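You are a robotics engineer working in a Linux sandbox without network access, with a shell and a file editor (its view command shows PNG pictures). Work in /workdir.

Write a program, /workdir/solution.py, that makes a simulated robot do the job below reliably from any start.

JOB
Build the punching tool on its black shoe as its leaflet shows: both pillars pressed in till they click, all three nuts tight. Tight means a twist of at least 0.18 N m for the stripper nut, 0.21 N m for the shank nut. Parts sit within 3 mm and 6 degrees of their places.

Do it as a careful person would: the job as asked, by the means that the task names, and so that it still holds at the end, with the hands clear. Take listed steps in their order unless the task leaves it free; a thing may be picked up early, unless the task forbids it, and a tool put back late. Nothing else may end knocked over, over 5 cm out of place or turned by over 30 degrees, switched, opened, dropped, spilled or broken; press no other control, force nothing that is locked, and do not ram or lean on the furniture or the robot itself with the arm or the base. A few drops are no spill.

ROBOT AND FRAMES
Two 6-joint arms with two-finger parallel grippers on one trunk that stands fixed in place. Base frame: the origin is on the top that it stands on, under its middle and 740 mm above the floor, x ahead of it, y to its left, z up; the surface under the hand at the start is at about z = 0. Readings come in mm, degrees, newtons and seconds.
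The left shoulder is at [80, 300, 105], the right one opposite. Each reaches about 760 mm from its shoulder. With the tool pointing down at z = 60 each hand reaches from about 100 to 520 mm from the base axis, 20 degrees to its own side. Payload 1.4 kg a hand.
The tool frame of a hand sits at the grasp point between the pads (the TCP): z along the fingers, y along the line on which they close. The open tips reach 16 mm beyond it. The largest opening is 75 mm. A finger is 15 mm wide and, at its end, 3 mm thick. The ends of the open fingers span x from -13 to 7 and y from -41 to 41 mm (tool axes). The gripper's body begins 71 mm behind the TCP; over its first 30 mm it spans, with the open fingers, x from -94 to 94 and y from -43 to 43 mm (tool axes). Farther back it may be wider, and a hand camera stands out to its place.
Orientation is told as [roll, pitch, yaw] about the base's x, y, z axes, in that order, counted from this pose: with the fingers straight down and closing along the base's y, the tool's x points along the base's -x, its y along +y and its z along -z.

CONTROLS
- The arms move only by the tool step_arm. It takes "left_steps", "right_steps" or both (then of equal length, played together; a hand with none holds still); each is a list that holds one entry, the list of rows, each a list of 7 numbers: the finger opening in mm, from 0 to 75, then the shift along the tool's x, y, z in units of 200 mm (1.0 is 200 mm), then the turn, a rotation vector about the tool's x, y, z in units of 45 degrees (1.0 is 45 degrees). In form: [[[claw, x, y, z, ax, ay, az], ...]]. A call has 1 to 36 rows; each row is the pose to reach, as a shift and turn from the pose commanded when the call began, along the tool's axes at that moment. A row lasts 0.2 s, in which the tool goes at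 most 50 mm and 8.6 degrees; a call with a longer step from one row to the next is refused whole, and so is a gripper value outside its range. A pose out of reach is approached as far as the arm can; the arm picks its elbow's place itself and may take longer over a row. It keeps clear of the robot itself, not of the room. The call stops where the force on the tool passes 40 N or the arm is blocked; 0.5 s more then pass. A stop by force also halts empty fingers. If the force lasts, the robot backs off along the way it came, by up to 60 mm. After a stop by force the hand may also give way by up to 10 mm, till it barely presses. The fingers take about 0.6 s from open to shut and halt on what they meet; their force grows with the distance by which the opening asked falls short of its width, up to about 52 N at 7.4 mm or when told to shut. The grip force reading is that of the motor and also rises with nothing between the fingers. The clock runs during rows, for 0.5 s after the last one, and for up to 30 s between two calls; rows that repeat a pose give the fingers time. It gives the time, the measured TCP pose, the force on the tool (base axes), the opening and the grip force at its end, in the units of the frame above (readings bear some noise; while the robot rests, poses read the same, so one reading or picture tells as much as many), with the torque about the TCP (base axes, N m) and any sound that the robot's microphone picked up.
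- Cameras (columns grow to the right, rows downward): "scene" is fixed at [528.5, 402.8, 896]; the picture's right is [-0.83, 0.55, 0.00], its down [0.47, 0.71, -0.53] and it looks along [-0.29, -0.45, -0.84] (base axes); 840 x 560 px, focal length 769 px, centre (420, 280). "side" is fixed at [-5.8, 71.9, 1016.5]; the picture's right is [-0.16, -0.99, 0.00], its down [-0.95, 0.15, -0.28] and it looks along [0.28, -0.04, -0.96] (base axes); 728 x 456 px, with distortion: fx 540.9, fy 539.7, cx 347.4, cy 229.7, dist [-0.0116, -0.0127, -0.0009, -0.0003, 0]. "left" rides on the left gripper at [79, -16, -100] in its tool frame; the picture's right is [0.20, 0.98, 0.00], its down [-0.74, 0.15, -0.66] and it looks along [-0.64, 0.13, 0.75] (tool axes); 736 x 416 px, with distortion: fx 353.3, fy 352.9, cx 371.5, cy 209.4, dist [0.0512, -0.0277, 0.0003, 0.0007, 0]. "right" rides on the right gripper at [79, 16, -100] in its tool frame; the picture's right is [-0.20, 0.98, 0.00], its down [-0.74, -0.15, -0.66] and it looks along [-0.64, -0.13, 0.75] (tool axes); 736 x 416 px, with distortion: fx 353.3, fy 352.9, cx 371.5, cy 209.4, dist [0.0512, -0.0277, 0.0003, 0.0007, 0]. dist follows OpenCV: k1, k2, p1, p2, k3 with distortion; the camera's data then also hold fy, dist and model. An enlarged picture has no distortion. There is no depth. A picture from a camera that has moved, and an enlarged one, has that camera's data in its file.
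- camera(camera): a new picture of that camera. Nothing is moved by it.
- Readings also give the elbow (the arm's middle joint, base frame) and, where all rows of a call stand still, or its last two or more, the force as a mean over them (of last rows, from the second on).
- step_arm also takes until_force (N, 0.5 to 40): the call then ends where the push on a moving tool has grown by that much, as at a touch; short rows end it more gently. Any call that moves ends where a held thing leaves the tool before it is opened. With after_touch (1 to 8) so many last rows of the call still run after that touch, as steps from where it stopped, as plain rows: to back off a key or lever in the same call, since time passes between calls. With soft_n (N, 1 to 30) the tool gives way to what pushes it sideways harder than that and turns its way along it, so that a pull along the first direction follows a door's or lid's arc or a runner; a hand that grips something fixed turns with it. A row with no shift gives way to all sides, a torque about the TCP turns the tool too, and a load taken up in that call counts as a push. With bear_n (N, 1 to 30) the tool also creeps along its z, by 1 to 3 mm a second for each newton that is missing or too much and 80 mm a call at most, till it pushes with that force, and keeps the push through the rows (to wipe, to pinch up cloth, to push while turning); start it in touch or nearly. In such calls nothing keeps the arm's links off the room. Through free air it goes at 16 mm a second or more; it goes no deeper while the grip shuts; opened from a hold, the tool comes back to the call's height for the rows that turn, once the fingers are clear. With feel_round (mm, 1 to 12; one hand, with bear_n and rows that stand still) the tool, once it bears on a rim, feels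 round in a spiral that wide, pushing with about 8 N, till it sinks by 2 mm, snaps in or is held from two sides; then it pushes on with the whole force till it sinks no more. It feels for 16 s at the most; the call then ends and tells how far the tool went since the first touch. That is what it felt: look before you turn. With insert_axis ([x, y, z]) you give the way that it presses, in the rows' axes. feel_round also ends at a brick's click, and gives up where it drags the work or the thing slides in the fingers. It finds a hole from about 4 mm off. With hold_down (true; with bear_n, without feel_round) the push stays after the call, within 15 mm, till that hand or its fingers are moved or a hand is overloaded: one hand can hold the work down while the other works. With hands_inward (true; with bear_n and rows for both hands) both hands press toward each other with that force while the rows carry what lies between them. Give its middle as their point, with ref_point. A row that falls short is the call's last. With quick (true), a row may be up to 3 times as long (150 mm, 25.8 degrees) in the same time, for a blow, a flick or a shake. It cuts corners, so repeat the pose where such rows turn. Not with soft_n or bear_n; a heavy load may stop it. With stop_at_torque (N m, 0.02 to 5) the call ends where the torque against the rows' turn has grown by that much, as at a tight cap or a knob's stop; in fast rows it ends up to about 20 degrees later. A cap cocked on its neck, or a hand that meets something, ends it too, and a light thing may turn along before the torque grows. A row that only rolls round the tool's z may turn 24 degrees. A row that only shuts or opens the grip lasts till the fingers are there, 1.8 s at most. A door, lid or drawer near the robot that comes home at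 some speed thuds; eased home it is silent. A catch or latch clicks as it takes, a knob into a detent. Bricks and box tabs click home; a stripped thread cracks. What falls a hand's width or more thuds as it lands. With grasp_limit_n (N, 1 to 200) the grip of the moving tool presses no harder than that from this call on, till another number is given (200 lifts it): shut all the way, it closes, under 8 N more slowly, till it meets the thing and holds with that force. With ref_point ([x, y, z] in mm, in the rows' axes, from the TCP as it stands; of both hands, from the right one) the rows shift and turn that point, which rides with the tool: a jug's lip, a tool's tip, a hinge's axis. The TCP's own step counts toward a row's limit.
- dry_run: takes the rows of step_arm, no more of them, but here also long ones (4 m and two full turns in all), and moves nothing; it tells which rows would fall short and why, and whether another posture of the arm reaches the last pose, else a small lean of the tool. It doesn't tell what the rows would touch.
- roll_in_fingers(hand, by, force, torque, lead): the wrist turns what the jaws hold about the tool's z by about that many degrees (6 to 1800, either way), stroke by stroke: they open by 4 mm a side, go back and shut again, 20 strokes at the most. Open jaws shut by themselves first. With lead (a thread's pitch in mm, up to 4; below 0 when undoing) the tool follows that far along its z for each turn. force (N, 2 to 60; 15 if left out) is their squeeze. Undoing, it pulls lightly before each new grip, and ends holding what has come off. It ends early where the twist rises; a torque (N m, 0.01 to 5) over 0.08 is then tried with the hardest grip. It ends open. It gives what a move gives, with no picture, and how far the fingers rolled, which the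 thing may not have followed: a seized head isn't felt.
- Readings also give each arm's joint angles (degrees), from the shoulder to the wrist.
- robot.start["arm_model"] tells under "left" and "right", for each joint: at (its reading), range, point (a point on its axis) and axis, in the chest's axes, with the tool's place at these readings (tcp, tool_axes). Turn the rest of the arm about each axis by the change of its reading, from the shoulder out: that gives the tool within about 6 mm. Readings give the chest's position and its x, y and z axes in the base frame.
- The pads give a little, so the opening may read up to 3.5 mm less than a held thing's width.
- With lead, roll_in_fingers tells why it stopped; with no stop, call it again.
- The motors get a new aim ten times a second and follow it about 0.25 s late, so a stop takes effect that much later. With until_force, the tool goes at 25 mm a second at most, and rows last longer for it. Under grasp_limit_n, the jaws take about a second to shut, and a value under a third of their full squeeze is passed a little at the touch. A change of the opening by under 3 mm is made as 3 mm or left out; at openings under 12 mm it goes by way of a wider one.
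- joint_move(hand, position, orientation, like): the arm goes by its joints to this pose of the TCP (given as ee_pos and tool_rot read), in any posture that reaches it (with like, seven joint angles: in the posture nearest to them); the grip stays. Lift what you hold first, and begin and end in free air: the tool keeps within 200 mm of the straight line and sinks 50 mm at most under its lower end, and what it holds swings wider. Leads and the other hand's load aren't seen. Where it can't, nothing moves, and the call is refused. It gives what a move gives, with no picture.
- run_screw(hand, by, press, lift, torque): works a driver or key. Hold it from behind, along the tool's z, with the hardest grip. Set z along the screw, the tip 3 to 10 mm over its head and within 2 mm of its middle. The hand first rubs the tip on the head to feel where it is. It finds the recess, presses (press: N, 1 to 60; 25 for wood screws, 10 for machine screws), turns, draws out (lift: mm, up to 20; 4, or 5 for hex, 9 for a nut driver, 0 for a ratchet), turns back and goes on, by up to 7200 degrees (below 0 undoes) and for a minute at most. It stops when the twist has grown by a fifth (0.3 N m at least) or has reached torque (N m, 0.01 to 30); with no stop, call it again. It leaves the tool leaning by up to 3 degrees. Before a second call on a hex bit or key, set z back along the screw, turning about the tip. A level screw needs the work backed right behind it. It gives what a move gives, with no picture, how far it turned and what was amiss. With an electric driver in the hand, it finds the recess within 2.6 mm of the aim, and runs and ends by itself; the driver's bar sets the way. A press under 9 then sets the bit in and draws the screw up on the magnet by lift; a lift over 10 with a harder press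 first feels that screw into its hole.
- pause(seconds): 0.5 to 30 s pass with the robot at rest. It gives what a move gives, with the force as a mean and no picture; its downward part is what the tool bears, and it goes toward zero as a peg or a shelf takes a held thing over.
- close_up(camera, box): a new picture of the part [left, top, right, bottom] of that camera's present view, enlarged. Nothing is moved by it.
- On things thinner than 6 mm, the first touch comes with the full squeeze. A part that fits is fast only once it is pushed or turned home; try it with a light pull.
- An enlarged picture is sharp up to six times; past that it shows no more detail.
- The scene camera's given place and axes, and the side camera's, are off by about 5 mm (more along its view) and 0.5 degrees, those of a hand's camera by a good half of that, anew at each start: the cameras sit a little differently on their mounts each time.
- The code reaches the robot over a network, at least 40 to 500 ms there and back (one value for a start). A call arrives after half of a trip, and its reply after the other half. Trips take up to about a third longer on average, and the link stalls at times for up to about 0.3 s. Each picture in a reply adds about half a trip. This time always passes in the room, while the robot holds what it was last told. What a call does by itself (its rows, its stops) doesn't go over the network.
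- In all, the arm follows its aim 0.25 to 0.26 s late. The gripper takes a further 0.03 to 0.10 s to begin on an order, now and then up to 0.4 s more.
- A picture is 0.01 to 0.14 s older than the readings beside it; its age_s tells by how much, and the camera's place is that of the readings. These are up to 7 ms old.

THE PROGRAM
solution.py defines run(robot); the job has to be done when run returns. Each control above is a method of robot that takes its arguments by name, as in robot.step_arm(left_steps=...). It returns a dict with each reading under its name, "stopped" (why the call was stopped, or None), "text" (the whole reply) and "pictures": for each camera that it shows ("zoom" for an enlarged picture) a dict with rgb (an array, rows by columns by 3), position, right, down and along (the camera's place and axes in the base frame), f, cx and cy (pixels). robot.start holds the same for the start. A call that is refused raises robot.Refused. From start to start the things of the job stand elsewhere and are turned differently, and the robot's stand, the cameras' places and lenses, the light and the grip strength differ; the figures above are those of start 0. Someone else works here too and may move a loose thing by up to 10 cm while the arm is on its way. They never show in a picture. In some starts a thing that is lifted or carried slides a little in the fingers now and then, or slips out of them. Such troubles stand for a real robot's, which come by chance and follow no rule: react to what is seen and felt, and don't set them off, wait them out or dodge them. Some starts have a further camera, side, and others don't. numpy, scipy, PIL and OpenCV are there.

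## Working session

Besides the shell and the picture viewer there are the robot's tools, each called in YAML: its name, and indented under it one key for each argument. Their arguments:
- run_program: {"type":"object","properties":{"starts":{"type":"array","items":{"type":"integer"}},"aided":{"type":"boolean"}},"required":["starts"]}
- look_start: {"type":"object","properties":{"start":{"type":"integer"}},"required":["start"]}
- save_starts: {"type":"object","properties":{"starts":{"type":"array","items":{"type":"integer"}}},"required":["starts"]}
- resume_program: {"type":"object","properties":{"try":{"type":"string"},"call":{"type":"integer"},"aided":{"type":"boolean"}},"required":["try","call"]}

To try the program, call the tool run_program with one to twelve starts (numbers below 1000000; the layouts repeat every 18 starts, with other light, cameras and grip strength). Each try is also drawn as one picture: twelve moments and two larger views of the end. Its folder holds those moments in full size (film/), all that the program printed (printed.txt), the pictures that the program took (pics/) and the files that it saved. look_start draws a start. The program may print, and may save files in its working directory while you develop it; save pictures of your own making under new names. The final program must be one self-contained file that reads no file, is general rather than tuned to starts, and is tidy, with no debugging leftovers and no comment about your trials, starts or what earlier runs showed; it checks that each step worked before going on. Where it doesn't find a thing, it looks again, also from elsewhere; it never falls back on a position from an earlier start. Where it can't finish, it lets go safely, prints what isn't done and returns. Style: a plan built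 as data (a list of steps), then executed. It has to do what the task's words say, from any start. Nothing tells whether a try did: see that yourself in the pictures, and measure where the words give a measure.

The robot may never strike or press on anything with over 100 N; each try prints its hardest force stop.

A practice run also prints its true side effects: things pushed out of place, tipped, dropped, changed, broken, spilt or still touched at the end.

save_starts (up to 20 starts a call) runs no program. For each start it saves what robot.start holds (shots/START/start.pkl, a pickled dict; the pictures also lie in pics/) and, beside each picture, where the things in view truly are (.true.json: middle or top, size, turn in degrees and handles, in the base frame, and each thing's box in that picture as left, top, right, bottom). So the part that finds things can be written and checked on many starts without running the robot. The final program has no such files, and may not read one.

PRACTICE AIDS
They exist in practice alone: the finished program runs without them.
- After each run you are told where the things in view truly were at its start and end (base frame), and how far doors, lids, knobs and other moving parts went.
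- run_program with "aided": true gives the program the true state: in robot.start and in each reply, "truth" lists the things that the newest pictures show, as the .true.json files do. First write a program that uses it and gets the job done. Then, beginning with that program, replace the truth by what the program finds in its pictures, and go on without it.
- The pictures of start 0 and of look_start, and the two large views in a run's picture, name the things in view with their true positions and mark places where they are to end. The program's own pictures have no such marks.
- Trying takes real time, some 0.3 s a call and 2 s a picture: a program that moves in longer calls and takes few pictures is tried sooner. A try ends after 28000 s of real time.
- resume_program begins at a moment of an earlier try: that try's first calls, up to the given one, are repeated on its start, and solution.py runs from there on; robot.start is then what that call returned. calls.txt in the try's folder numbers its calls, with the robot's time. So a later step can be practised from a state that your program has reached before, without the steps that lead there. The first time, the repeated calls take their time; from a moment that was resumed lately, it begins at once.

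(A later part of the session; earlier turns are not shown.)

```bash
cd /workdir && cat src/j_skills.py src/k_plan.py
```

```text
# ---------------------------------------------------------------- taking parts and setting them down

def best_tool(cell, arm, grasp, thing, pose, rise, carried, inertia=.5):
    """The tool pose and opening for a grasp of a thing at this pose; inertia favours the arm's present posture."""
    options = Options(arm, [grasp], pose, cell.all_but(thing), rise, carried)
    detour = np.nan_to_num(abs(joints_for(arm.base, options.tools[0]) - arm.joints).max(1))
    best = np.argmin(options.cost[0] + inertia * detour)
    if not np.isfinite(options.cost[0, best]):
        raise NoWay(f'the {arm.name} hand has no room to hold the {thing.kind.name}')
    return options.tools[0, best], options.opening[0, best]


def check_hold(arm, view):
    """Measures how the part lies in the fingers: as it was gripped, or else where it has slid to."""
    thing, hold = arm.held, arm.gripped
    middle = hold[:3, :3] @ thing.kind.middle + hold[:3, 3]
    sighting = Sighting(view, thing.kind.shape, (), lambda x: inv(arm.mount) @ about(middle, x) @ hold)
    x, _ = fit([sighting], np.zeros(6), [4, 2, 4, .008, .015, .015], 4)
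    support = sighting.support
    slid, _ = fit([sighting], np.zeros(6), [8, 1, 8, .008, .15, .015], 16, WIDE)
    if sighting.support > support + .15:
        x, support, arm.gripped = slid, sighting.support, about(middle, slid) @ hold
        arm.grasp = copy.copy(arm.grasp)
        arm.grasp.hand = inv(arm.gripped)
    if support < .4:
        raise Trouble(f'the {thing.kind.name} is not seen in the fingers')
    arm.hold = about(middle, x) @ hold
    thing.pose = arm.tool @ arm.hold


def reach_for(cell, arm, thing, grasp):
    """Brings the open fingers round a part and gives the tool's pose, or None if the part was not quite there."""
    cell.park(cell.other(arm))
    tool, opening = best_tool(cell, arm, grasp, thing, levelled(thing), APPROACH, False)
    cell.travel(arm, joints_for(arm.base, backed_off(tool, APPROACH)), opening)
    expected = thing.middle
    if not cell.look_at(arm, thing, 12):
        if not inspect(cell, thing):
            cell.lose(thing)
        return None
    if norm(thing.middle - expected) > 8:
        return None
    cell.look_round(arm, thing, carry(tool, hand_balls(arm.name, round(opening))[:, :3]))
    tool, opening = best_tool(cell, arm, grasp, thing, levelled(thing), APPROACH, False, inertia=20)
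    tool = thing.pose @ inv(levelled(thing)) @ tool
    way = joints_for(arm.base, np.array([backed_off(tool, rise) for rise in (42, 30, 20, 10, 0)]))
    if not abs(way[0] - arm.joints).max() < 12 * DEG or np.isnan(way).any():
        return None
    arm.follow(way, 10, opening)
    return tool


def take(cell, arm, thing, grasp):
    """Picks a part up. Tells False, with the hand empty, if the grasp has to be planned anew."""
    try:
        tool = reach_for(cell, arm, thing, grasp)
    except NoWay:
        return False
    if tool is None:
        return False
    arm.grip(0, grasp_limit_n=200)
    if abs(arm.width + 1 - grasp.width) > 3.5:
        raise Trouble(f'the fingers missed the {thing.kind.name}')
    thing.pose, thing.propped = tool @ inv(grasp.hand), False
    arm.held, arm.grasp = thing, grasp
    arm.hold = arm.gripped = inv(arm.tool) @ thing.pose
    arm.draw_off(shift(z=APPROACH - 8) @ arm.tool, 15)
    check_hold(arm, cell.snap(arm, thing.corners, 8))
    return True


def lined_up(arm, tool, target):
    """The tool pose near this one that brings the held part onto the target's axis."""
    part = tool @ arm.hold
    if arm.held.kind.round:
        target = pose_of((swing(part[:3, 2], target[:3, 2]) @ part)[:3, :3], target[:3, 3])
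    elif target[:3, 0] @ part[:3, 0] < 0:
        target = target @ turn('z', np.pi)
    return target @ inv(arm.hold)


def sink(arm, force, way, **options):
    """Lets the hand go straight down by up to way mm, pressing with this force."""
    down = (arm.tool[:3, :3].T @ -UP).tolist()
    return arm.play(np.tile(arm.aim, (int(np.clip(5 + way / 2.4, 5, 36)), 1)),
                    bear_n=force, insert_axis=down, **options)


def let_go(arm, rise):
    arm.held = None
    arm.reset_aim()
    arm.grip(min(arm.width + 10, 75))
    arm.draw_off(backed_off(arm.tool, rise), 10)


@replanning
def bring_over(cell, arm, rests):
    """Carries the held part to just above the easiest of these resting poses, and gives that one.

    A part that has slid in the fingers may have to be let go a little higher.
    """
    thing = arm.held
    for rise in (0, 5, 12, 20):
        poses = shift(z=rise) @ np.array(rests)
        costs = [Options(arm, [arm.grasp], pose, cell.all_but(thing), 30, True).best[0] for pose in poses]
        if np.isfinite(costs).any():
            break
    rest = poses[np.argmin(costs)]
    tool = lined_up(arm, best_tool(cell, arm, arm.grasp, thing, rest, 30, True)[0], rest)
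    cell.travel(arm, joints_for(arm.base, shift(z=30) @ tool))
    with contextlib.suppress(Trouble):
        check_hold(arm, cell.snap(arm, thing.corners, 8))
    arm.vet(arm.aims_for(arm.line_to(lined_up(arm, tool, rest)), 10))
    arm.slide(shift(z=5) @ lined_up(arm, tool, rest), 10)
    return shift(z=-rise) @ rest


def set_down(cell, arm, rests):
    """Lays or stands the held part on the table."""
    thing, rest = arm.held, bring_over(cell, arm, rests)
    sink(arm, 3, thing.middle[2] - Thing(thing.kind, rest).middle[2])
    thing.pose = rest
    let_go(arm, APPROACH)
    if not cell.look_at(arm, thing, 12) and not inspect(cell, thing):
        cell.lose(thing)


def circle(arm, tool, radius):
    """Lets the held part bear lightly on what stops it, and moves it in a spiral round this pose, out and back."""
    phase = np.linspace(0, np.pi, 60)
    x, y = radius * np.sin(phase) * [np.cos(8 * phase), np.sin(8 * phase)]
    arm.reset_aim()
    arm.play(arm.aims_for(joints_for(arm.base, shift(x, y) @ tool), .62 * radius, bearing=3)[:36])


class Insertion:
    """A held part on its way down to a seat on the shoe, which it begins to enter lead_in mm higher."""

    def __init__(self, cell, arm, seat, lead_in):
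        self.cell, self.arm, self.thing, self.seat, self.lead_in = cell, arm, arm.held, seat, lead_in
        self.tool = best_tool(cell, arm, arm.grasp, self.thing, cell.shoe.pose @ seat, lead_in + HOVER, True)[0]
        self.aside = np.eye(4)

    def over(self, rise):
        """The tool's pose with the part this high over its seat."""
        return lined_up(self.arm, self.tool, self.cell.shoe.pose @ self.aside @ shift(z=rise) @ self.seat)

    @property
    def height(self):
        return (inv(self.cell.shoe.pose @ self.seat) @ self.thing.pose)[2, 3]

    @property
    def miss(self):
        step = step_of(inv(self.over(self.height) @ self.arm.hold) @ self.thing.pose)
        return norm(step[:2]) + abs(step[5]) * self.thing.kind.size[0] / 3 * (not self.thing.kind.round)

    def look(self, measure_shoe):
        """Measures the part and the shoe in one picture."""
        view = self.cell.snap(self.arm, np.vstack([self.cell.shoe.corners, self.thing.corners]), 6)
        check_hold(self.arm, view)
        measure_shoe(view)

    def line_up(self):
        """Brings the part to just above its way in, by two looks. A part that hides the shoe is first held aside."""
        cell, arm, hides = self.cell, self.arm, self.thing.kind.size[0] >= SHOE.size[0]
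        if hides:
            arm.draw_off(self.over(self.lead_in + HOVER) @ shift(y=-3 * CAMERA_Y[arm.name]), 12)
        self.look(cell.find_shoe)
        arm.slide(self.over(self.lead_in + HOVER - 6), 8 if hides else 5)
        self.look(cell.follow_shoe if hides else cell.find_shoe)
        arm.slide(self.over(self.lead_in + 3), 5)
        for _ in range(3):
            if self.miss > 1:
                rises = self.lead_in + np.array([7, 5, 3])
                arm.follow(joints_for(arm.base, np.array([self.over(rise) for rise in rises])), 3)

    def feel_in(self):
        """Lowers the part, and circles it wherever it sticks. Tells whether it has reached its seat."""
        arm, drop = self.arm, self.thing.kind.drop
        arm.play(arm.aims_for(arm.line_to(self.over(self.lead_in - 5)), 2))
        for radius, force in ((0, 4), (2, 4), (3.5, 6), (3.5, 8)):
            if radius:
                circle(arm, self.over(self.height - 1), radius)
            if self.miss > 6.5:
                return False
            if drop <= self.height < self.lead_in - 3.5:
                sink(arm, force, self.height)
            if self.height < drop:
                return True
        return self.height < min(self.lead_in - 7, self.lead_in / 2.5, 14)

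    def lift(self):
        self.arm.reset_aim()
        self.arm.draw_off(shift(z=self.lead_in + HOVER - self.height) @ self.arm.tool, 8)


@replanning
def insert(cell, arm, seat, lead_in):
    """Sets the held part on its seat; where it does not go in, it is tried again a little aside."""
    insertion, thing = Insertion(cell, arm, seat, lead_in), arm.held
    cell.travel(arm, joints_for(arm.base, insertion.over(lead_in + HOVER)))
    arm.vet(arm.aims_for(arm.line_to(insertion.over(-2)), 10))
    arm.heard = ''
    for aside in ((0, 0), (1.5, 0), (-.8, 1.3), (-.8, -1.3)):
        insertion.aside = shift(*aside)
        insertion.line_up()
        if insertion.feel_in():
            thing.seat, thing.pose = seat, cell.shoe.pose @ seat
            thing.fast = thing.kind is PILLAR and 'snap' in arm.heard
            return let_go(arm, APPROACH)
        insertion.lift()
    raise Trouble(f'the {thing.kind.name} does not go onto its seat')


# ---------------------------------------------------------------- pressing and screwing

@replanning
def press_home(cell, pillar):
    """Presses on a pillar's top with the shut fingers till it clicks."""
    stances = [Grasp(PILLAR, PILLAR.size[2], 0, 0, tilt * DEG) for tilt in (0, -12, 12)]
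    for stance in stances:
        stance.hand = stance.hand @ shift(x=4 * np.sign(stance.tilt))
    arm, stance = min(itertools.product(cell.arms, stances), key=lambda pair: 12 * abs(pair[1].tilt) + Options(
        pair[0], pair[1:], pillar.pose, cell.all_but(pillar), HOVER, True).best[0])
    cell.park(cell.other(arm))
    touch = inv(cell.shoe.pose) @ best_tool(cell, arm, stance, pillar, pillar.pose, HOVER, True)[0]
    cell.travel(arm, joints_for(arm.base, shift(z=HOVER) @ cell.shoe.pose @ touch), 0)
    cell.find_shoe(cell.snap(arm, np.vstack([cell.shoe.corners, pillar.corners]), 6))
    home = joints_for(arm.base, shift(z=-2) @ cell.shoe.pose @ touch)
    pushes = np.array([arm.aims_for([home], 40, bearing=force)[-1] for force in range(0, 41, 4)])
    arm.vet(pushes)
    arm.slide(shift(z=3) @ cell.shoe.pose @ touch, 6)
    arm.heard = ''
    for reached, push in enumerate(pushes):
        reply = arm.play([push, push])
        pillar.fast = 'snap' in arm.heard
        if pillar.fast or reply['stopped'] or arm.force[2] > 34:
            break
    if not reply['stopped']:
        arm.play(pushes[reached::-1])
    arm.reset_aim()
    arm.draw_off(shift(z=HOVER) @ cell.shoe.pose @ touch, 10)
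    if not pillar.fast:
        raise Trouble('the pillar does not click')


def widest_sweep(cell, nut, opening):
    """The arm and the lean of its hand that turn the nut farthest in one stroke, and the spins, clockwise."""
    spins, ways = np.arange(360, -360, -5) * DEG, []
    for arm, tilt in itertools.product(cell.arms, np.array([0, -10, 10, -20, 20]) * DEG):
        hand = Grasp(nut.kind, nut.kind.knurl + 5, 0, 5, tilt).hand
        tools = nut.pose @ turn('z', spins) @ hand
        q = joints_for(arm.base, np.array([shift(z=-8) @ tools, shift(z=4) @ tools, shift(z=HOVER) @ tools]))
        free = (arm.spare(q) > [[2 * DEG], [2 * DEG], [0]]).all(0)
        if free.any():
            centres, radii = body_balls(arm, q[1, free], opening)
            free[free] = gaps(centres, radii, cell.all_but(nut)).min(1) > 2
        runs = np.split(np.arange(len(spins)), np.flatnonzero(np.diff(free)) + 1)
        ways += [(np.ptp(spins[run]) - 3 * abs(tilt), arm, hand, spins[run])
                 for run in runs if free[run[0]] and len(run) > 12]
    if not ways:
        raise NoWay(f'no hand can turn the {nut.kind.name}')
    return max(ways, key=lambda way: way[0])[1:]


class Screwing:
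    """A hand that turns a nut about the nut's own axis, stroke by stroke."""

    def __init__(self, cell, nut, seat, pitch):
        self.cell, self.nut, self.seat, self.pitch = cell, nut, seat, pitch
        self.wide = nut.kind.size[0] + 16
        self.arm, self.hand, self.spins = widest_sweep(cell, nut, self.wide)

    def tools(self, spins, drop=0.):
        return (self.cell.shoe.pose @ self.nut.seat @ shift(z=-np.linspace(0, drop, len(spins)))
                @ turn('z', spins) @ self.hand)

    def go_in(self):
        cell, arm = self.cell, self.arm
        cell.park(cell.other(arm))
        cell.travel(arm, joints_for(arm.base, shift(z=HOVER) @ self.tools(self.spins)[0]), self.wide)
        cell.find_shoe(cell.snap(arm, np.vstack([cell.shoe.corners, self.nut.corners]), 6))
        sweep = self.tools(self.spins)
        arm.vet(arm.aims_for(joints_for(arm.base, np.vstack([sweep, shift(z=-7) @ sweep[::-1]])), 20))
        arm.slide(sweep[0], 8)

    def shut(self, force):
        self.arm.grip(0, grasp_limit_n=force)
        if abs(self.arm.width + 2 - self.nut.kind.size[0]) > 3.5:
            raise Trouble(f'the fingers missed the {self.nut.kind.name}')

    def go_back(self):
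        arm = self.arm
        arm.grip(self.wide)
        path = joints_for(arm.base, self.tools(self.spins))
        arm.play(arm.aims_for(path[np.argmin(abs(path - arm.joints).max(1))::-1], 20, 22 * DEG), quick=True)

    def run(self):
        """One quick stroke with a light grip. Tells whether the nut held against it."""
        arm, nut = self.arm, self.nut
        self.shut(25)
        drop = min(self.pitch * np.ptp(self.spins) / (2 * np.pi), nut.seat[2, 3] - self.seat[2, 3])
        aims = arm.aims_for(joints_for(arm.base, self.tools(self.spins, drop)), 40, 16 * DEG)
        held = 'torque' in (arm.play(aims, stop_at_torque=.15, quick=True)['stopped'] or '')
        nut.seat = shift(z=-drop * (not held)) @ nut.seat
        self.go_back()
        return held

    def wring(self, torque):
        """Turns in small steps with the full grip. Tells whether the twist passed the torque by a margin."""
        arm, twists = self.arm, [0.]
        self.shut(200)
        for tool in self.tools(self.spins[0] - np.arange(1, 20) * 3 * DEG):
            aim = arm.aims_for([joints_for(arm.base, tool)], 40)[-1]
            twists.append(arm.play([aim, aim])[arm.name + '_ft_torque'][2])
            if min(twists[-2:]) > torque + .14:
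                break
        self.go_back()
        return np.minimum(twists[1:], twists[:-1]).max() > torque + .09


@replanning
def screw_down(cell, nut, seat, pitch, torque):
    """Runs a nut down its thread to this seat and tightens it by the torque."""
    hand = Screwing(cell, nut, seat, pitch)
    hand.go_in()
    turns = (nut.seat[2, 3] - seat[2, 3]) / pitch + 3
    tight = any(hand.run() and hand.wring(torque) for _ in range(int(turns * 2 * np.pi / np.ptp(hand.spins)) + 1))
    if tight:
        nut.seat, nut.pose, nut.fast = seat, cell.shoe.pose @ seat, True
    hand.arm.draw_off(shift(z=HOVER + 5) @ hand.arm.tool, 10)
    if not tight:
        raise Trouble(f'the {nut.kind.name} does not get tight')


# ---------------------------------------------------------------- the steps of the job

def confirm(cell, thing, lead_in, arm=None):
    """Looks whether a part sits on its seat, first with this arm as it stands. If not, it is loose or missing."""
    look = functools.partial(cell.check_seat, thing=thing, lead_in=lead_in, doubts=[])
    if not (arm and look(arm)) and not inspect(cell, thing, look, tries=3):
        cell.lose(thing)


def mount(cell, kind, count, seats, lead_in):
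    """Brings parts of this kind to the seats till count of them sit there; they begin to enter lead_in mm higher."""
    for thing in cell.fitted(kind) if len(cell.fitted(kind)) == count else ():
        confirm(cell, thing, lead_in)
    for _ in range(15):
        taken = [thing.seat[:2, 3] for thing in cell.fitted(kind)]
        if len(taken) == count:
            return
        find_parts(cell)
        free = [seat for seat in seats if not any(np.allclose(seat[:2, 3], place) for place in taken)]
        leg = next_leg(cell, [thing for thing in cell.loose() if thing.kind is kind], free, lead_in)
        if not take(cell, leg.arm, leg.thing, leg.grasp):
            continue
        if leg.end.seat is None:
            set_down(cell, leg.arm, [leg.end.pose])
        else:
            insert(cell, leg.arm, leg.end.seat, lead_in)
            confirm(cell, leg.thing, lead_in, leg.arm)
    raise Trouble(f'the {kind.name} does not get to its seat')


def tighten(cell, kind, height, pitch, torque):
    for nut in cell.fitted(kind):
        if not nut.fast:
            screw_down(cell, nut, shift(*nut.seat[:2, 3], height), pitch, torque)


def click_in(cell, height):
    for pillar in cell.fitted(PILLAR):
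        if not pillar.fast:
            press_home(cell, pillar)
        pillar.seat = shift(*pillar.seat[:2, 3], height)
        pillar.pose = cell.shoe.pose @ pillar.seat


def clear_hands(cell):
    for arm in cell.arms:
        cell.park(arm)


def recover(cell):
    """Gets both hands free and empty after a step has gone wrong."""
    for arm in cell.arms:
        arm.reset_aim()
        if arm.held and arm.width < arm.grasp.width - 7:
            cell.lose(arm.held)
            arm.held = None
        if not arm.held and 3 < arm.width < 65 and arm.opening < 3:
            arm.grip(arm.width + 10)
        cell.retreat(arm)
        if arm.held:
            set_down(cell, arm, free_rests(cell, arm.held))
    clear_hands(cell)
    if cell.shoe_in_doubt:
        find_shoe_again(cell)


Step = collections.namedtuple('Step', 'what action arguments', defaults=[()])
STUDS = [shift(0, sign * STUD_Y, 50) for sign in (-1, 1)]
BORES = [shift(sign * BORE_X, 0, 6) for sign in (-1, 1)]
COLLARS = [shift(sign * BORE_X, 0, 24) for sign in (-1, 1)]

PLAN = [
    Step('find the shoe', get_bearings),
    Step('find the parts', find_parts),
    Step('set the die into the shoe', mount, (DIE, 1, [shift(z=10)], 10)),
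    Step('lay the stripper bar on the studs', mount, (BAR, 1, [shift(z=34) @ turn('z', np.pi / 2)], 21)),
    Step('put on the first stripper nut', mount, (NUT, 1, STUDS, 5)),
    Step('tighten the first stripper nut', tighten, (NUT, 44, 1., .18)),
    Step('put on the second stripper nut', mount, (NUT, 2, STUDS, 5)),
    Step('tighten the second stripper nut', tighten, (NUT, 44, 1., .18)),
    Step('stand the first pillar in its bore', mount, (PILLAR, 1, BORES, 14)),
    Step('press the first pillar till it clicks', click_in, (5,)),
    Step('stand the second pillar in its bore', mount, (PILLAR, 2, BORES, 14)),
    Step('press the second pillar till it clicks', click_in, (5,)),
    Step('slip the first spring over its pillar', mount, (SPRING, 1, COLLARS, 80)),
    Step('slip the second spring over its pillar', mount, (SPRING, 2, COLLARS, 80)),
    Step('slide the punch plate onto the pillars', mount, (PLATE, 1, [shift(z=68)], 36)),
    Step('drop the punch through the plate', mount, (PUNCH, 1, [shift(z=39)], 55)),
    Step('put on the shank nut', mount, (SHANK, 1, [shift(z=91)], 13)),
    Step('tighten the shank nut', tighten, (SHANK, 85, 1.5, .21)),
    Step('take the hands clear', clear_hands),
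]
ATTEMPTS = 5


def carry_out(cell, step):
    """Tries a step, and again after putting right what went wrong. Tells whether it got done."""
    for attempt in range(ATTEMPTS):
        try:
            if attempt:
                recover(cell)
            if attempt == 2:
                check_parts(cell)
            step.action(cell, *step.arguments)
            return True
        except Exception as trouble:  # whatever it was, the hands must be freed before the program ends
            print(f'{step.what}: {trouble}')
    return False


def run(robot):
    cell = Cell(robot)
    for done, step in enumerate(PLAN):
        if not carry_out(cell, step):
                recover(cell)
            print('Not done:', '; '.join(step.what for step in PLAN[done:]))
            return
    print('The punching tool is built.')
```

```bash
cd /workdir && cat src/g_cell.py src/gs_survey.py
```

```text
# ---------------------------------------------------------------- the work place: moving and looking

SEEN, SURE = .42, .54  # the share of its edges that a picture has to bear out for a known thing, and for a new one
PARKED = {'left': np.array([20, -45, 115, 70, 0, 0]) * DEG, 'right': np.array([-20, -45, 115, 70, 0, 0]) * DEG}


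def about(point, step):
    """A step of six numbers along the base's axes, turning about a point."""
    return shift(*point) @ nudge(step) @ shift(*-point)


def backed_off(tool, rise):
    """Where the hand waits before it goes in to a grasp: above it, and back along its fingers."""
    return shift(z=.4 * rise) @ tool @ shift(z=-.6 * rise)


def on_table(stance, x, y, yaw):
    return shift(x, y) @ turn('z', yaw) @ stance


def levelled(thing):
    """The pose nearest to the thing's own in which it rests on the table."""
    if thing.propped:
        return thing.pose
    stance = min(thing.kind.stances, key=lambda stance: abs(stance[2, 2] - thing.pose[2, 2]))
    heading = thing.pose[:3, 0 if abs(stance[2, 2]) > .9 else 2]
    pose = on_table(stance, 0, 0, np.arctan2(heading[1], heading[0]))
    return shift(*(thing.middle - Thing(thing.kind, pose).middle)[:2]) @ pose


def ways_to_rest(thing, sway):
    """Poses that a thing may truly be in, turned by up to sway, each with the point that it is propped about.

    A part may stand on its head or lie end for end, and a long one may have one end propped up on a neighbour.
    """
    kind, pose = thing.kind, levelled(Thing(thing.kind, thing.pose))
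    middle = Thing(kind, pose).middle
    steps = int(sway * kind.size.max() / 5) * (thing.on_its_side or not kind.round)
    yaws = np.linspace(-sway, sway, 2 * steps + 1) * (steps > 0)
    if not thing.on_its_side:
        poses = [levelled(thing)]
        if kind.round and not thing.propped:
            poses = [shift(*middle[:2]) @ stance for stance in kind.stances if stance is not kind.lying]
        return [(about(middle, [0, 0, 0, 0, 0, yaw]) @ pose, thing.middle if thing.propped else None)
                for pose, yaw in itertools.product(poses, yaws)]
    ways = []
    for yaw in np.r_[yaws, yaws + np.pi]:
        flat = about(middle, [0, 0, 0, 0, 0, yaw]) @ pose
        ways.append((flat, None))
        for sign in (-1, 1) if kind.size[2] > 60 else ():
            end = middle + sign * flat[:3, 2] * kind.size[2] / 2
            ways.append((about(end, np.r_[0, 0, 0, .22 * sign * np.cross(UP, flat[:3, 2])]) @ flat, end))
    return ways


class Cell:
    """The robot and what is known of the things round it."""

    def __init__(self, robot):
        self.robot, self.rng = robot, np.random.default_rng(0)
        self.arms = [Arm(robot, name) for name in SHOULDERS]
        self.cameras = [FixedCamera(robot, name) for name in ('side', 'scene') if name in robot.start['pictures']]
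        self.anchor = None  # the shoe's place, as a mean over many views
        self.things = [Thing(POLE, np.eye(4))] + [Thing(FOOT, shift(*at[:2])) for at in SHOULDERS.values()]
        self.shoe_in_doubt = False
        self.last_seen = None  # where the part that has gone missing was
        self.fences = {SIDE_FENCE: shift(y=-490), BACKDROP: shift(x=400), UNSEEN: np.eye(4)}  # the arms keep out

    def all_of(self, kind):
        return [thing for thing in self.things if thing.kind is kind]

    def fitted(self, kind=None):
        return [thing for thing in self.things if thing.seat is not None and kind in (None, thing.kind)]

    def loose(self):
        return [thing for thing in self.things if thing.kind.grips and thing.seat is None]

    def all_but(self, thing):
        fences = [Thing(kind, pose) for kind, pose in self.fences.items()]
        return [other for other in self.things if other is not thing] + fences

    def lose(self, thing):
        """Forgets a part that is not where it was thought to be, so that it is looked for."""
        self.things.remove(thing)
        self.last_seen = thing.middle

    @property
    def shoe(self):
        return self.all_of(SHOE)[0]

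    def other(self, arm):
        return self.arms[arm is self.arms[0]]

    def move_thing(self, thing, pose):
        """Sets a thing's pose; what is fitted on the shoe goes along with it."""
        thing.pose = pose
        for part in self.fitted() if thing.kind is SHOE else ():
            part.pose = pose @ part.seat

    # ------------------------------------------------------------ moving

    def room(self, arm, opening):
        """Gives a function that tells for joint angles how far the arm is from everything, its ends too."""
        things = self.all_but(arm.held)
        load = arm.held and (arm.held.kind, arm.hold)
        other = self.other(arm)
        far, far_radii = body_balls(other, other.joints, 75)
        far, far_radii = far[far_radii > 12], far_radii[far_radii > 12]

        def room(q):
            centres, radii = body_balls(arm, q, opening, load)
            gap = np.minimum(gaps(centres, radii, things), centres[..., 2] - radii).min(-1)
            big = radii > 8
            apart = norm(centres[..., big, None, :] - far, axis=-1) - radii[big, None] - far_radii
            return np.min([gap, apart.min((-1, -2)) - 15, 3 * arm.spare(q) / DEG], 0)
        return room

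    def travel(self, arm, goal, opening=None):
        """Takes the arm through free air to these joint angles."""
        opening = arm.opening if opening is None else opening
        room = self.room(arm, arm.width if arm.held else max(opening, arm.width))
        for _ in range(8):
            if not arm.spare(goal) > 0:
                break
            with contextlib.suppress(Barred):
                return arm.follow(find_way(arm, goal, room, self.rng), 30. if arm.held else 42., opening)
        raise Barred(f'the {arm.name} arm cannot get to where it is needed')

    def retreat(self, arm):
        """Draws the hand straight out from between things."""
        for _ in range(5):
            if self.room(arm, arm.width)(arm.joints[None])[0] < 10 and arm.tool[2, 3] < 200:
                arm.draw_off(shift(z=20) @ arm.tool if arm.held else backed_off(arm.tool, 25), 10)

    def park(self, arm):
        if abs(arm.joints - PARKED[arm.name]).max() > 5 * DEG:
            arm.barred = arm.barred[norm(arm.barred - PARKED[arm.name], axis=1) > 8 * DEG]
            self.travel(arm, PARKED[arm.name])

    # ------------------------------------------------------------ looking

    def snap(self, camera, points=None, margin=0.):
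        """A close-up of the points, or the whole view, from an arm's camera or from a fixed one."""
        box = [0, 0, *camera.lens.size.tolist()]
        if points is not None:
            box = camera.lens.box_round(carry(inv(camera.eye), points), margin)
        view = View(self.robot.close_up(camera=camera.name, box=box)['pictures']['zoom'])
        camera.locate(view)
        view.screens = [screen for arm in self.arms for screen in arm.screens(view.pose)]
        return view

    def screens(self, view, thing):
        """The other things that may hide a part of this one."""
        eye, back = view.pose[:3, 3], inv(view.pose)
        way = unit(thing.middle - eye)
        return [(other.kind.shape, back @ other.pose, .5) for other in self.things if other is not thing
                and norm(np.cross(other.middle - eye, way)) < (norm(other.kind.size) + norm(thing.kind.size)) / 2]

    def match(self, views, thing, spread, search, pose=None, pivot=None):
        """Fits a thing (the shoe with all that is on it) to the views: its pose, covariance and support."""
        pose = thing.pose if pose is None else pose
        pivot, sightings = Thing(thing.kind, pose).middle if pivot is None else pivot, []
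        group = [(thing, pose)] + [(part, pose @ part.seat) for part in self.fitted() if thing.kind is SHOE]
        for view, (part, at) in itertools.product(views, group):
            sightings.append(Sighting(view, part.kind.shape, self.screens(view, part),
                                      lambda x, at=at, back=inv(view.pose): back @ about(pivot, x) @ at))
        reaches = NARROW if max(search, spread[2]) < 7 else WIDE if search else (16., 12., 9., *WIDE)
        x, covariance = fit(sightings, np.zeros(6), spread, search, reaches)
        support = sum(s.support * s.count for s in sightings) / max(sum(s.count for s in sightings), 30)
        if thing.kind.grips or thing.kind is RACK:  # the edge of something else must not pass for the whole
            support = min(support, sightings[0].weaker_side + (.25 if thing.kind.grips else .1))
        return about(pivot, x) @ pose, covariance, support

    def settle(self, view, thing, doubt):
        """Fits a resting thing, known within doubt mm, from its few likeliest poses: support, pose and propped."""
        back, screens, starts, fits = inv(view.pose), self.screens(view, thing), [], []
        steps = np.arange(-doubt, doubt + .1, 1.5)
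        slides = np.stack(np.meshgrid(steps, steps, 0.), -1).reshape(-1, 3)
        scale = max(2, round(1.3 * view.f / norm(thing.middle - view.pose[:3, 3])))
        for pose, pivot in ways_to_rest(thing, doubt / 50):
            _, points, normals = view.outline(thing.kind.shape, back @ pose, screens)
            pixels = view.project(points[::2] + (slides @ back[:3, :3].T)[:, None])
            scores = view.edge_score(pixels, normals[::2], scale).sum(1) / (len(points) + 40)
            starts += [(scores[k], slides[k], pose, pivot) for k in np.argsort(-scores)[:3]]
        starts.sort(key=lambda start: -start[0])
        level = [start for start in starts if start[3] is None]
        for _, slide, pose, pivot in level[:5] + [start for start in starts if start[3] is not None][:4]:
            propped = pivot is not None
            spread = [3, 3, 4 if propped and not thing.on_its_side else .8, *[.07 if propped else .012] * 2, .05]
            pose, _, support = self.match([view], thing, spread, 0, shift(*slide) @ pose,
                                          pivot + slide if propped else None)
            raised = Thing(thing.kind, pose).middle[2] - Thing(thing.kind, levelled(Thing(thing.kind, pose))).middle[2]
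            fits.append((support + .08 * (pose[2, 2] < -.9) - .08 * propped, pose, propped and raised > 4))
        return max(fits, key=lambda fit: fit[0])

    def look_at(self, arm, thing, doubt, enough=SEEN):
        """Measures anew where a thing rests, which is known within doubt mm. Tells whether it is there."""
        support, pose, propped = self.settle(self.snap(arm, thing.corners, doubt + 4), thing, doubt)
        others = [other for other in self.things if other is not thing and other.seat is None
                  and other.kind not in (SHOE, RACK if thing.kind is PUNCH else PUNCH)]
        there = support > enough and not Thing(thing.kind, pose).overlaps(others)
        if there:
            thing.propped = propped
            self.move_thing(thing, pose)
        return there

    def look_round(self, arm, thing, points):
        """Measures a part's neighbours that are near these points, from where the hand has just seen the part."""
        for other in self.loose() + self.all_of(RACK):
            if other is not thing and gaps(points, 0., [other]).min() < 14:
                self.look_at(arm, other, 6, SURE)

    def find_shoe(self, view):
        """Measures the shoe as this hand sees it now; the arm's errors make that differ a little from its anchor."""
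        self.move_thing(self.shoe, self.anchor)
        spread = [5, 5, 4, .02, .02, .02]
        rough = max((self.match([view], self.shoe, spread, search) for search in (6, 15)), key=lambda fit: fit[2])
        pose, covariance, support = self.match([view], self.shoe, np.divide(spread, 2), 0, rough[0])
        if support < SEEN:
            self.shoe_in_doubt = True
            raise Trouble('the shoe is not where it was')
        self.move_thing(self.shoe, pose)
        if np.trace(covariance[:3, :3]) < .2:
            self.anchor = self.anchor @ nudge(step_of(inv(self.anchor) @ pose) * [.3, .3, 0, 0, 0, .3])

    def follow_shoe(self, view):
        """Corrects the shoe's place after a short move of the hand, from the little that it may see of it now."""
        pose, _, support = self.match([view], self.shoe, [.7, .7, .1, .001, .001, .002], 3)
        if support > SEEN:
            self.move_thing(self.shoe, pose)

    def check_seat(self, arm, thing, lead_in, doubts):
        """Tells whether it is now sure that a part is on its seat, or stuck above it and so loose again.

        One view may mistake the height, so doubts collects how high it seemed to be stuck, and seen from where.
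        """
        view = self.snap(arm, np.vstack([self.shoe.corners, thing.corners]), 6)
        self.find_shoe(view)
        fits = [self.match([view], thing, [.7, .7, 2, .015, .015, .015], 0, shift(z=rise) @ thing.pose)
                for rise in range(0, lead_in + 6, 4)]
        rises = [pose[2, 3] - thing.pose[2, 3] for pose, _, _ in fits]
        best = np.argmax([support - .15 * (rise > 3.5) for (_, _, support), rise in zip(fits, rises)])
        pose, _, support = fits[best]
        if support < SEEN or rises[best] < 3.5:
            return support > SEEN
        sight = thing.middle - view.pose[:3, 3]
        if any(abs(rise - rises[best]) < 5 and angle_between(sight, other) > 20 * DEG for rise, other in doubts):
            thing.pose, thing.seat, thing.propped = pose, None, True
        doubts.append((rises[best], sight))
        return thing.seat is None

    def lookouts(self, arm, suits):
        """Joint angles, well clear of everything, at which the pose of the hand's camera suits."""
        q = self.rng.uniform(JOINT_LOW + 7 * DEG, JOINT_HIGH - 7 * DEG, (60000, 6)) * [.4, 1, 1, 1, .7, 1]
        q[:, 0] += -25 * DEG if arm.name == 'left' else 25 * DEG
        tools = forward(arm.base, q)
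        keep = (tools[:, 2, 3] > 100) & (tools[:, 2, 2] < -.2) & (joint_room(q) > 6 * DEG)
        q = q[keep][suits(tools[keep] @ arm.mount)][:500]
        return q[self.room(arm, arm.width)(q) > 22] if len(q) else q

    def viewpoints(self, arm, point, near, far):
        """Joint angles at which the hand's camera has a point in plain view, from near to far mm away."""
        def suits(cameras):
            sight = point - cameras[:, :3, 3]
            ahead = np.einsum('nij,ni->nj', cameras[:, :3, :3], unit(sight))
            return ((near < norm(sight, axis=1)) & (norm(sight, axis=1) < far) & (unit(sight)[:, 2] < -.6)
                    & (ahead[:, 2] > .85) & (abs(ahead[:, 1] + .27) < .12))
        return self.lookouts(arm, suits)

    # ------------------------------------------------------------ calibrating

    def calibrate_mount(self, arm):
        """Finds where the hand's camera truly sits, from the outlines of the fingers."""
        view = self.snap(arm)
        view.screens = []
        fingers = copy.copy(hand_shape(arm.width))
< truncated lines 279-289 >
...is=1))]]
        while len(taken) < count:
            taken.append(choices[np.argmax(norm((choices[:, None] - taken) * [2, 1, 1, 1.5, 1.5, .7], axis=2).min(1))])
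        known = len(records)
        while taken:
            try:
                self.travel(arm, taken.pop(int(np.argmin(abs(np.array(taken) - arm.joints).max(1)))))
            except NoWay:
                continue
            doubt = 40. if len(records) - known < 2 else 18.
            view = self.snap(arm, self.shoe.corners, doubt)
            pose, covariance, support = self.match([view], self.shoe, [doubt] * 3 + [.06] * 3, doubt)
            if support > .5:
                frame = inv(view.pose) @ shift(*Thing(SHOE, pose).middle)
                records.append((arm, arm.motors + arm.slack, inv(view.pose) @ pose, frame, covariance))
                self.solve_errors(records)
        if len(records) - known < count - 2:
            raise Trouble(f'the {arm.name} hand does not see the shoe')

    def solve_errors(self, records):
        """The errors of both arms and the shoe's place that explain the recorded sightings best."""
        def misses(x):
            shoe = on_table(SHOE.standing, *x[30:])
            out = [(x[:30] - np.tile(ERROR_USUAL, 2)) / np.tile(ERROR_SPREAD, 2), (x[30:] - start[30:]) / [15, 15, .1]]
            for arm, motors, seen, frame, covariance in records:
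                errors = x[:15] if arm is self.arms[0] else x[15:30]
                camera = forward(arm.base_for(errors), motors + arm.error(motors, errors)) @ arm.mount
                miss = step_of(inv(frame) @ inv(camera) @ shoe @ inv(seen) @ frame)
                out.append(np.linalg.solve(np.linalg.cholesky(covariance + np.diag([.3, .3, .3, 8e-6, 8e-6, 8e-6])), miss))
            return np.concatenate(out)

        pose = self.shoe.pose
        start = np.r_[self.arms[0].errors, self.arms[1].errors, pose[:2, 3], np.arctan2(pose[1, 0], pose[0, 0])]
        x = least_squares(misses, start, loss='soft_l1', f_scale=2., x_scale='jac', max_nfev=12).x
        self.arms[0].errors, self.arms[1].errors = x[:15], x[15:30]
        self.anchor = on_table(SHOE.standing, *x[30:])
        self.move_thing(self.shoe, self.anchor)
        for foot, arm in zip(self.all_of(FOOT), self.arms):
            foot.pose = shift(*arm.base[:2, 3])
        return misses(x)


# ---------------------------------------------------------------- finding the things

ZONE = (-50, 560, -530, 330)  # where parts may lie: from x, to x, from y, to y
STOCK = {PLATE: 1, RACK: 1, PUNCH: 1, BAR: 1, NUT: 2, SPRING: 2, SHANK: 1, PILLAR: 2, DIE: 1}  # plainest first


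def zone_grid(pitch):
    x, y = np.mgrid[ZONE[0]:ZONE[1]:pitch, ZONE[2]:ZONE[3]:pitch].reshape(2, -1)
    return np.c_[x, y, 0 * x]


def plain_view(cell, lens, spots):
    """Which spots a camera sees from near enough, from well above and past the known things."""
    back, sight = inv(lens.pose), lens.pose[:3, 3] - spots
    screens = [(thing.kind.shape, back @ thing.pose, 10. if thing.kind.size[2] > 99 else 4.) for thing in cell.things]
    near = (norm(sight, axis=1) < 500) & (unit(sight)[:, 2] > .6)
    near[near] = lens.shows(carry(back, spots[near]), screens, border=45)
    return near


def hidden_spots(cell, pitch, views=()):
    """Places on the table at which a part could lie without showing plainly in these views."""
    spots = zone_grid(pitch) + 10 * UP
    spots = spots[gaps(spots, 0., cell.things) > 8]
    for view in views:
        spots = spots[~plain_view(cell, view, spots)]
    return spots


def scan(cell, spots):
    """Views from a tour on which the hands' cameras get to see these spots."""
    views = []
    for arm in cell.arms:
        own = spots[(spots[:, 1] > -30) == (arm.name == 'left')]

        def suits(cameras):
            eyes, sights = cameras[:, :3, 3], cameras[:, :3, :3] @ unit(np.array([0, -.25, 1]))
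            aims = eyes - sights * eyes[:, 2:] / sights[:, 2:].clip(None, -.1)
            return (eyes[:, 2] > 220) & (eyes[:, 2] < 420) & (sights[:, 2] < -.75) & (KDTree(own).query(aims)[0] < 60)

        if len(own) > 2:
            cell.park(cell.other(arm))
            stops = cell.lookouts(arm, suits)
            seen = np.array([plain_view(cell, arm.lens_at(q), own) for q in stops]).reshape(len(stops), len(own))
            while seen.sum(1).max(initial=0) > 2:
                best = np.argmax(seen.sum(1) / (3 + abs(stops - arm.joints).max(1)))
                with contextlib.suppress(NoWay):
                    cell.travel(arm, stops[best])
                    views.append(cell.snap(arm))
                    seen &= ~seen[best]
                seen[best] = False
    return views


def open_table(view, things):
    """A chart, in cells of 5 pixels, of where the view shows the table free of the robot and these things."""
    rows, columns = np.mgrid[2:view.size[1]:5, 2:view.size[0]:5]
    rays = np.c_[(np.c_[columns.ravel(), rows.ravel()] - view.centre) / view.f, np.ones(rows.size)]
    points = rays * ((2 - view.pose[2, 3]) / np.minimum(rays @ view.pose[2, :3], -.2))[:, None]
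    screens = [(thing.kind.shape, inv(view.pose) @ thing.pose, 2.) for thing in things]
    return np.pad(view.shows(points, screens, 0).reshape(rows.shape), 1)


def guesses(view, kind, stance, known):
    """(score, pose) for places, clear of the known things, at which the view may show a thing of this kind."""
    back, grain = inv(view.pose), max(2., norm(kind.size) / 60)
    places, middle = zone_grid(1.25 * grain), Thing(kind, stance).middle
    ahead = carry(back, places + middle)
    keep = view.shows(ahead, border=0, whole=True) & (ahead[:, 2] < grain * view.f)
    if not keep.any():
        return []
    zoom = view.f / np.median(ahead[keep, 2])
    scale, coloured = max(1, round(grain * zoom)), view.has_colour(kind.colour, zoom)
    share = cv2.blur(coloured, (1 + int(kind.size.min() * zoom),) * 2)
    keep &= share[cells_of(view.project(ahead), 1, share)] > .25
    if not keep.any():
        return []
    free = open_table(view, known)
    places = places[keep & free[cells_of(view.project(ahead), 5, free)]]
    sweep = (-.3, .3) if kind is LEAFLET else (0, 2 * np.pi if stance is kind.lying else 1e-3 if kind.round else np.pi)
    tiles, found = places // (60 * grain), []
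    for tile, yaw in itertools.product(np.unique(tiles, axis=0), np.arange(*sweep, 4 * grain / kind.size.max())):
        group = places[(tiles == tile).all(1)]
        centre = group.mean(0)
        _, points, normals = view.outline(kind.shape, back @ on_table(stance, *centre[:2], yaw), whole=True)
        if len(points) < 8:
            continue
        thin = 1 + len(points) // 70
        pixels = view.project(points[::thin] + ((group - centre) @ back[:3, :3].T)[:, None])
        shown = free[cells_of(pixels, 5, free)]
        inner = coloured[cells_of(.6 * pixels + .4 * pixels.mean(1, keepdims=True), 1, coloured)]
        edges, weight = view.edge_score(pixels, normals[::thin], scale) * shown, .25 + .75 * shown
        tint = (inner * shown).sum(1) / weight.sum(1)
        if kind.grips:
            one, other = (edges[:, side].sum(1).clip(0) / weight[:, side].sum(1) for side in sides(pixels[0]))
            score = np.sqrt(one * other * tint)
        else:
            score = tint * edges.sum(1) / weight.sum(1)
        found.append((score.max(), on_table(stance, *group[score.argmax(), :2], yaw)))
    return found


def best_guess(views, kind, stances, known, refused=()):
    """The thing of this kind that the views most likely show, apart from the known and the refused ones."""
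    found = [guess for view in views for stance in stances for guess in guesses(view, kind, stance, known)]
    for score, pose in sorted(found, key=lambda guess: -guess[0]):
        thing = Thing(kind, pose)
        if score > (.28 if kind is SHOE else .15) and not thing.overlaps(known) and not any(
                other.kind is kind and norm(other.middle - thing.middle) < 12 for other in refused):
            return thing


def inspect(cell, thing, look=None, tries=2):
    """Takes a close look at a thing, if need be again from another side. Gives the arm that saw it, or None."""
    for arm in sorted(cell.arms, key=lambda arm: norm(thing.middle - arm.base[:3, 3])):
        cell.park(cell.other(arm))
        stops = cell.viewpoints(arm, thing.middle, 150, 330)
        eyes = (forward(arm.base, stops) @ arm.mount)[:, :3, 3]
        points = carry(thing.pose, (thing.kind.shape.corners + thing.kind.middle) / 2)
        cost = abs(stops - arm.joints).max(1, initial=0) + norm(eyes - thing.middle, axis=1) / 80
        for other in cell.things:
            if other is not thing and norm(other.middle - thing.middle) < 200:
                own = carry(inv(other.pose), points)
                cost += [4 * other.kind.shape.hides(eye, own).mean() for eye in carry(inv(other.pose), eyes)]
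        while tries and np.isfinite(cost).any():
            best = np.argmin(cost)
            with contextlib.suppress(NoWay):
                cell.travel(arm, stops[best])
                if look(arm) if look else cell.look_at(arm, thing, 16, SURE):
                    return arm
                tries -= 1
            cost[norm(eyes - eyes[best], axis=1) < 90] = np.inf
        if not tries:
            return None


def missing(cell):
    return [kind for kind, count in STOCK.items() for _ in range(count - len(cell.all_of(kind)))]


def pick_out(cell, views, upset, refused):
    """Guesses where the missing things are, also upset ones, and keeps those that a close look bears out."""
    for _ in range(4):
        new = []
        for kind in missing(cell):
            if kind is PUNCH and cell.all_of(RACK) and not any(other.kind is PUNCH for other in refused):
                thing = Thing(PUNCH, cell.all_of(RACK)[0].pose @ PUNCH.standing)
            else:
                known = cell.things + [Thing(WALL, cell.fences[WALL])]
                thing = best_guess(views, kind, kind.stances if upset else [kind.usual], known, refused)
            if thing:
                new.append(thing)
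                cell.things.append(thing)
        for thing in sorted(new, key=lambda thing: thing.middle[1]):
            if not inspect(cell, thing):
                cell.things.remove(thing)
                refused.append(thing)


def find_parts(cell):
    """Looks for whatever is missing: near where it was last seen, all over the table, and behind other things."""
    first = cell.last_seen is None
    for upset in (not first, True):
        earlier, refused = [], []
        for pitch, reach in [(22, 150)] * (not first) + [(28, None), (14, None)]:
            if missing(cell):
                cell.fences[UNSEEN] = np.eye(4)
                spots = hidden_spots(cell, pitch, earlier)
                views = scan(cell, spots[norm(spots[:, :2] - cell.last_seen[:2], axis=1) < reach] if reach else spots)
                if first and not earlier:
                    place_fixtures(cell, views)
                pick_out(cell, views, upset, refused)
                earlier += views
    cell.fences.pop(UNSEEN, None)
    if missing(cell):
        raise Trouble(f'the {missing(cell)[0].name} is not found')
    edge = min(thing.middle[1] for thing in cell.things) - 150
    cell.fences[SIDE_FENCE] = shift(y=min(cell.fences[SIDE_FENCE][1, 3], edge))


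def check_parts(cell):
    """Makes sure that all loose parts are where they are thought to be."""
    for thing in sorted(cell.loose(), key=lambda thing: thing.middle[1]):
        arm = inspect(cell, thing)
        if arm:
            cell.look_round(arm, thing, thing.corners)
        else:
            cell.lose(thing)
    if cell.last_seen is not None:
        find_parts(cell)


def place_next_leaflet(cell, views):
    """Where the views show the leaflet of the next work place, the gap beside it is opened to the arms."""
    (x, y), fits = cell.all_of(LEAFLET)[0].pose[:2, 3], []
    for view, along in itertools.product(views, range(470, 780, 30)):
        trial = Thing(LEAFLET, shift(x + 10, y + along))
        pose, covariance, support = cell.match([view], trial, [30, 30, 1, 1e-3, 1e-3, .02], 30)
        if support > SURE and covariance[1, 1] < 4:
            fits.append(((support - .4) * len(view.outline(LEAFLET.shape, inv(view.pose) @ pose)[0]), pose))
    if fits:
        cell.things.append(Thing(LEAFLET, levelled(Thing(LEAFLET, max(fits, key=lambda fit: fit[0])[1]))))
        del cell.fences[BACKDROP]


def place_fixtures(cell, views):
    """Measures the camera pole and the leaflets as the hands see them."""
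    for thing in cell.all_of(LEAFLET)[:1] + cell.all_of(POLE):
        thing.pose = cell.match(views, thing, [12, 12, 7, 1e-3, 1e-3, .02], 0)[0]
        thing.pose = levelled(thing)
    arm, (x, y) = cell.arms[0], cell.all_of(LEAFLET)[0].pose[:2, 3]
    cell.fences[WALL] = shift(x + LEAFLET.size[0])
    if BACKDROP in cell.fences:
        place_next_leaflet(cell, views)
    for stop in cell.viewpoints(arm, np.array([x + 30, y + 420, 50]), 280, 440)[:5]:
        if BACKDROP in cell.fences:
            with contextlib.suppress(NoWay):
                cell.park(cell.other(arm))
                cell.travel(arm, stop)
                place_next_leaflet(cell, [cell.snap(arm)])


def find_landmark(cell, kind, known):
    """Looks for a large thing with the fixed cameras, and else with the hands'."""
    for look in (lambda: [cell.snap(camera) for camera in cell.cameras], lambda: scan(cell, hidden_spots(cell, 28))):
        thing = best_guess(look(), kind, kind.stances, known)
        if thing:
            return thing
    raise Trouble(f'the {kind.name} is not found')


def find_shoe_again(cell):
    """Looks for a shoe that is no longer where it was."""
    shoe = cell.shoe
    look = functools.partial(cell.look_at, thing=shoe, doubt=16, enough=(SEEN + SURE) / 2)
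    if not inspect(cell, shoe, look, tries=3):
        found = find_landmark(cell, SHOE, [thing for thing in cell.all_but(shoe) if thing.seat is None
                                           and thing.kind not in cell.fences]).pose
        cell.move_thing(shoe, found if found[:3, 0] @ shoe.pose[:3, 0] > 0 else found @ turn('z', np.pi))
        if not inspect(cell, shoe, look, tries=3):
            raise Trouble('the shoe is not found')
    cell.anchor, cell.shoe_in_doubt = levelled(shoe), False


def get_bearings(cell):
    """Finds the leaflet and the shoe, and learns on the shoe by how much the arms' readings are off."""
    cell.things = [thing for thing in cell.things if thing.kind in (POLE, FOOT)]
    for arm in cell.arms:
        cell.calibrate_mount(arm)
        cell.park(arm)
    for kind in (LEAFLET, SHOE):
        cell.things.append(find_landmark(cell, kind, cell.things))
    x = cell.all_of(LEAFLET)[0].pose[0, 3] - 15
    cell.fences.update({BACKDROP: shift(x), WALL: shift(x + LEAFLET.size[0])})
    records = []
    for arm in cell.arms:
        cell.calibrate(arm, records)
        cell.park(arm)
```

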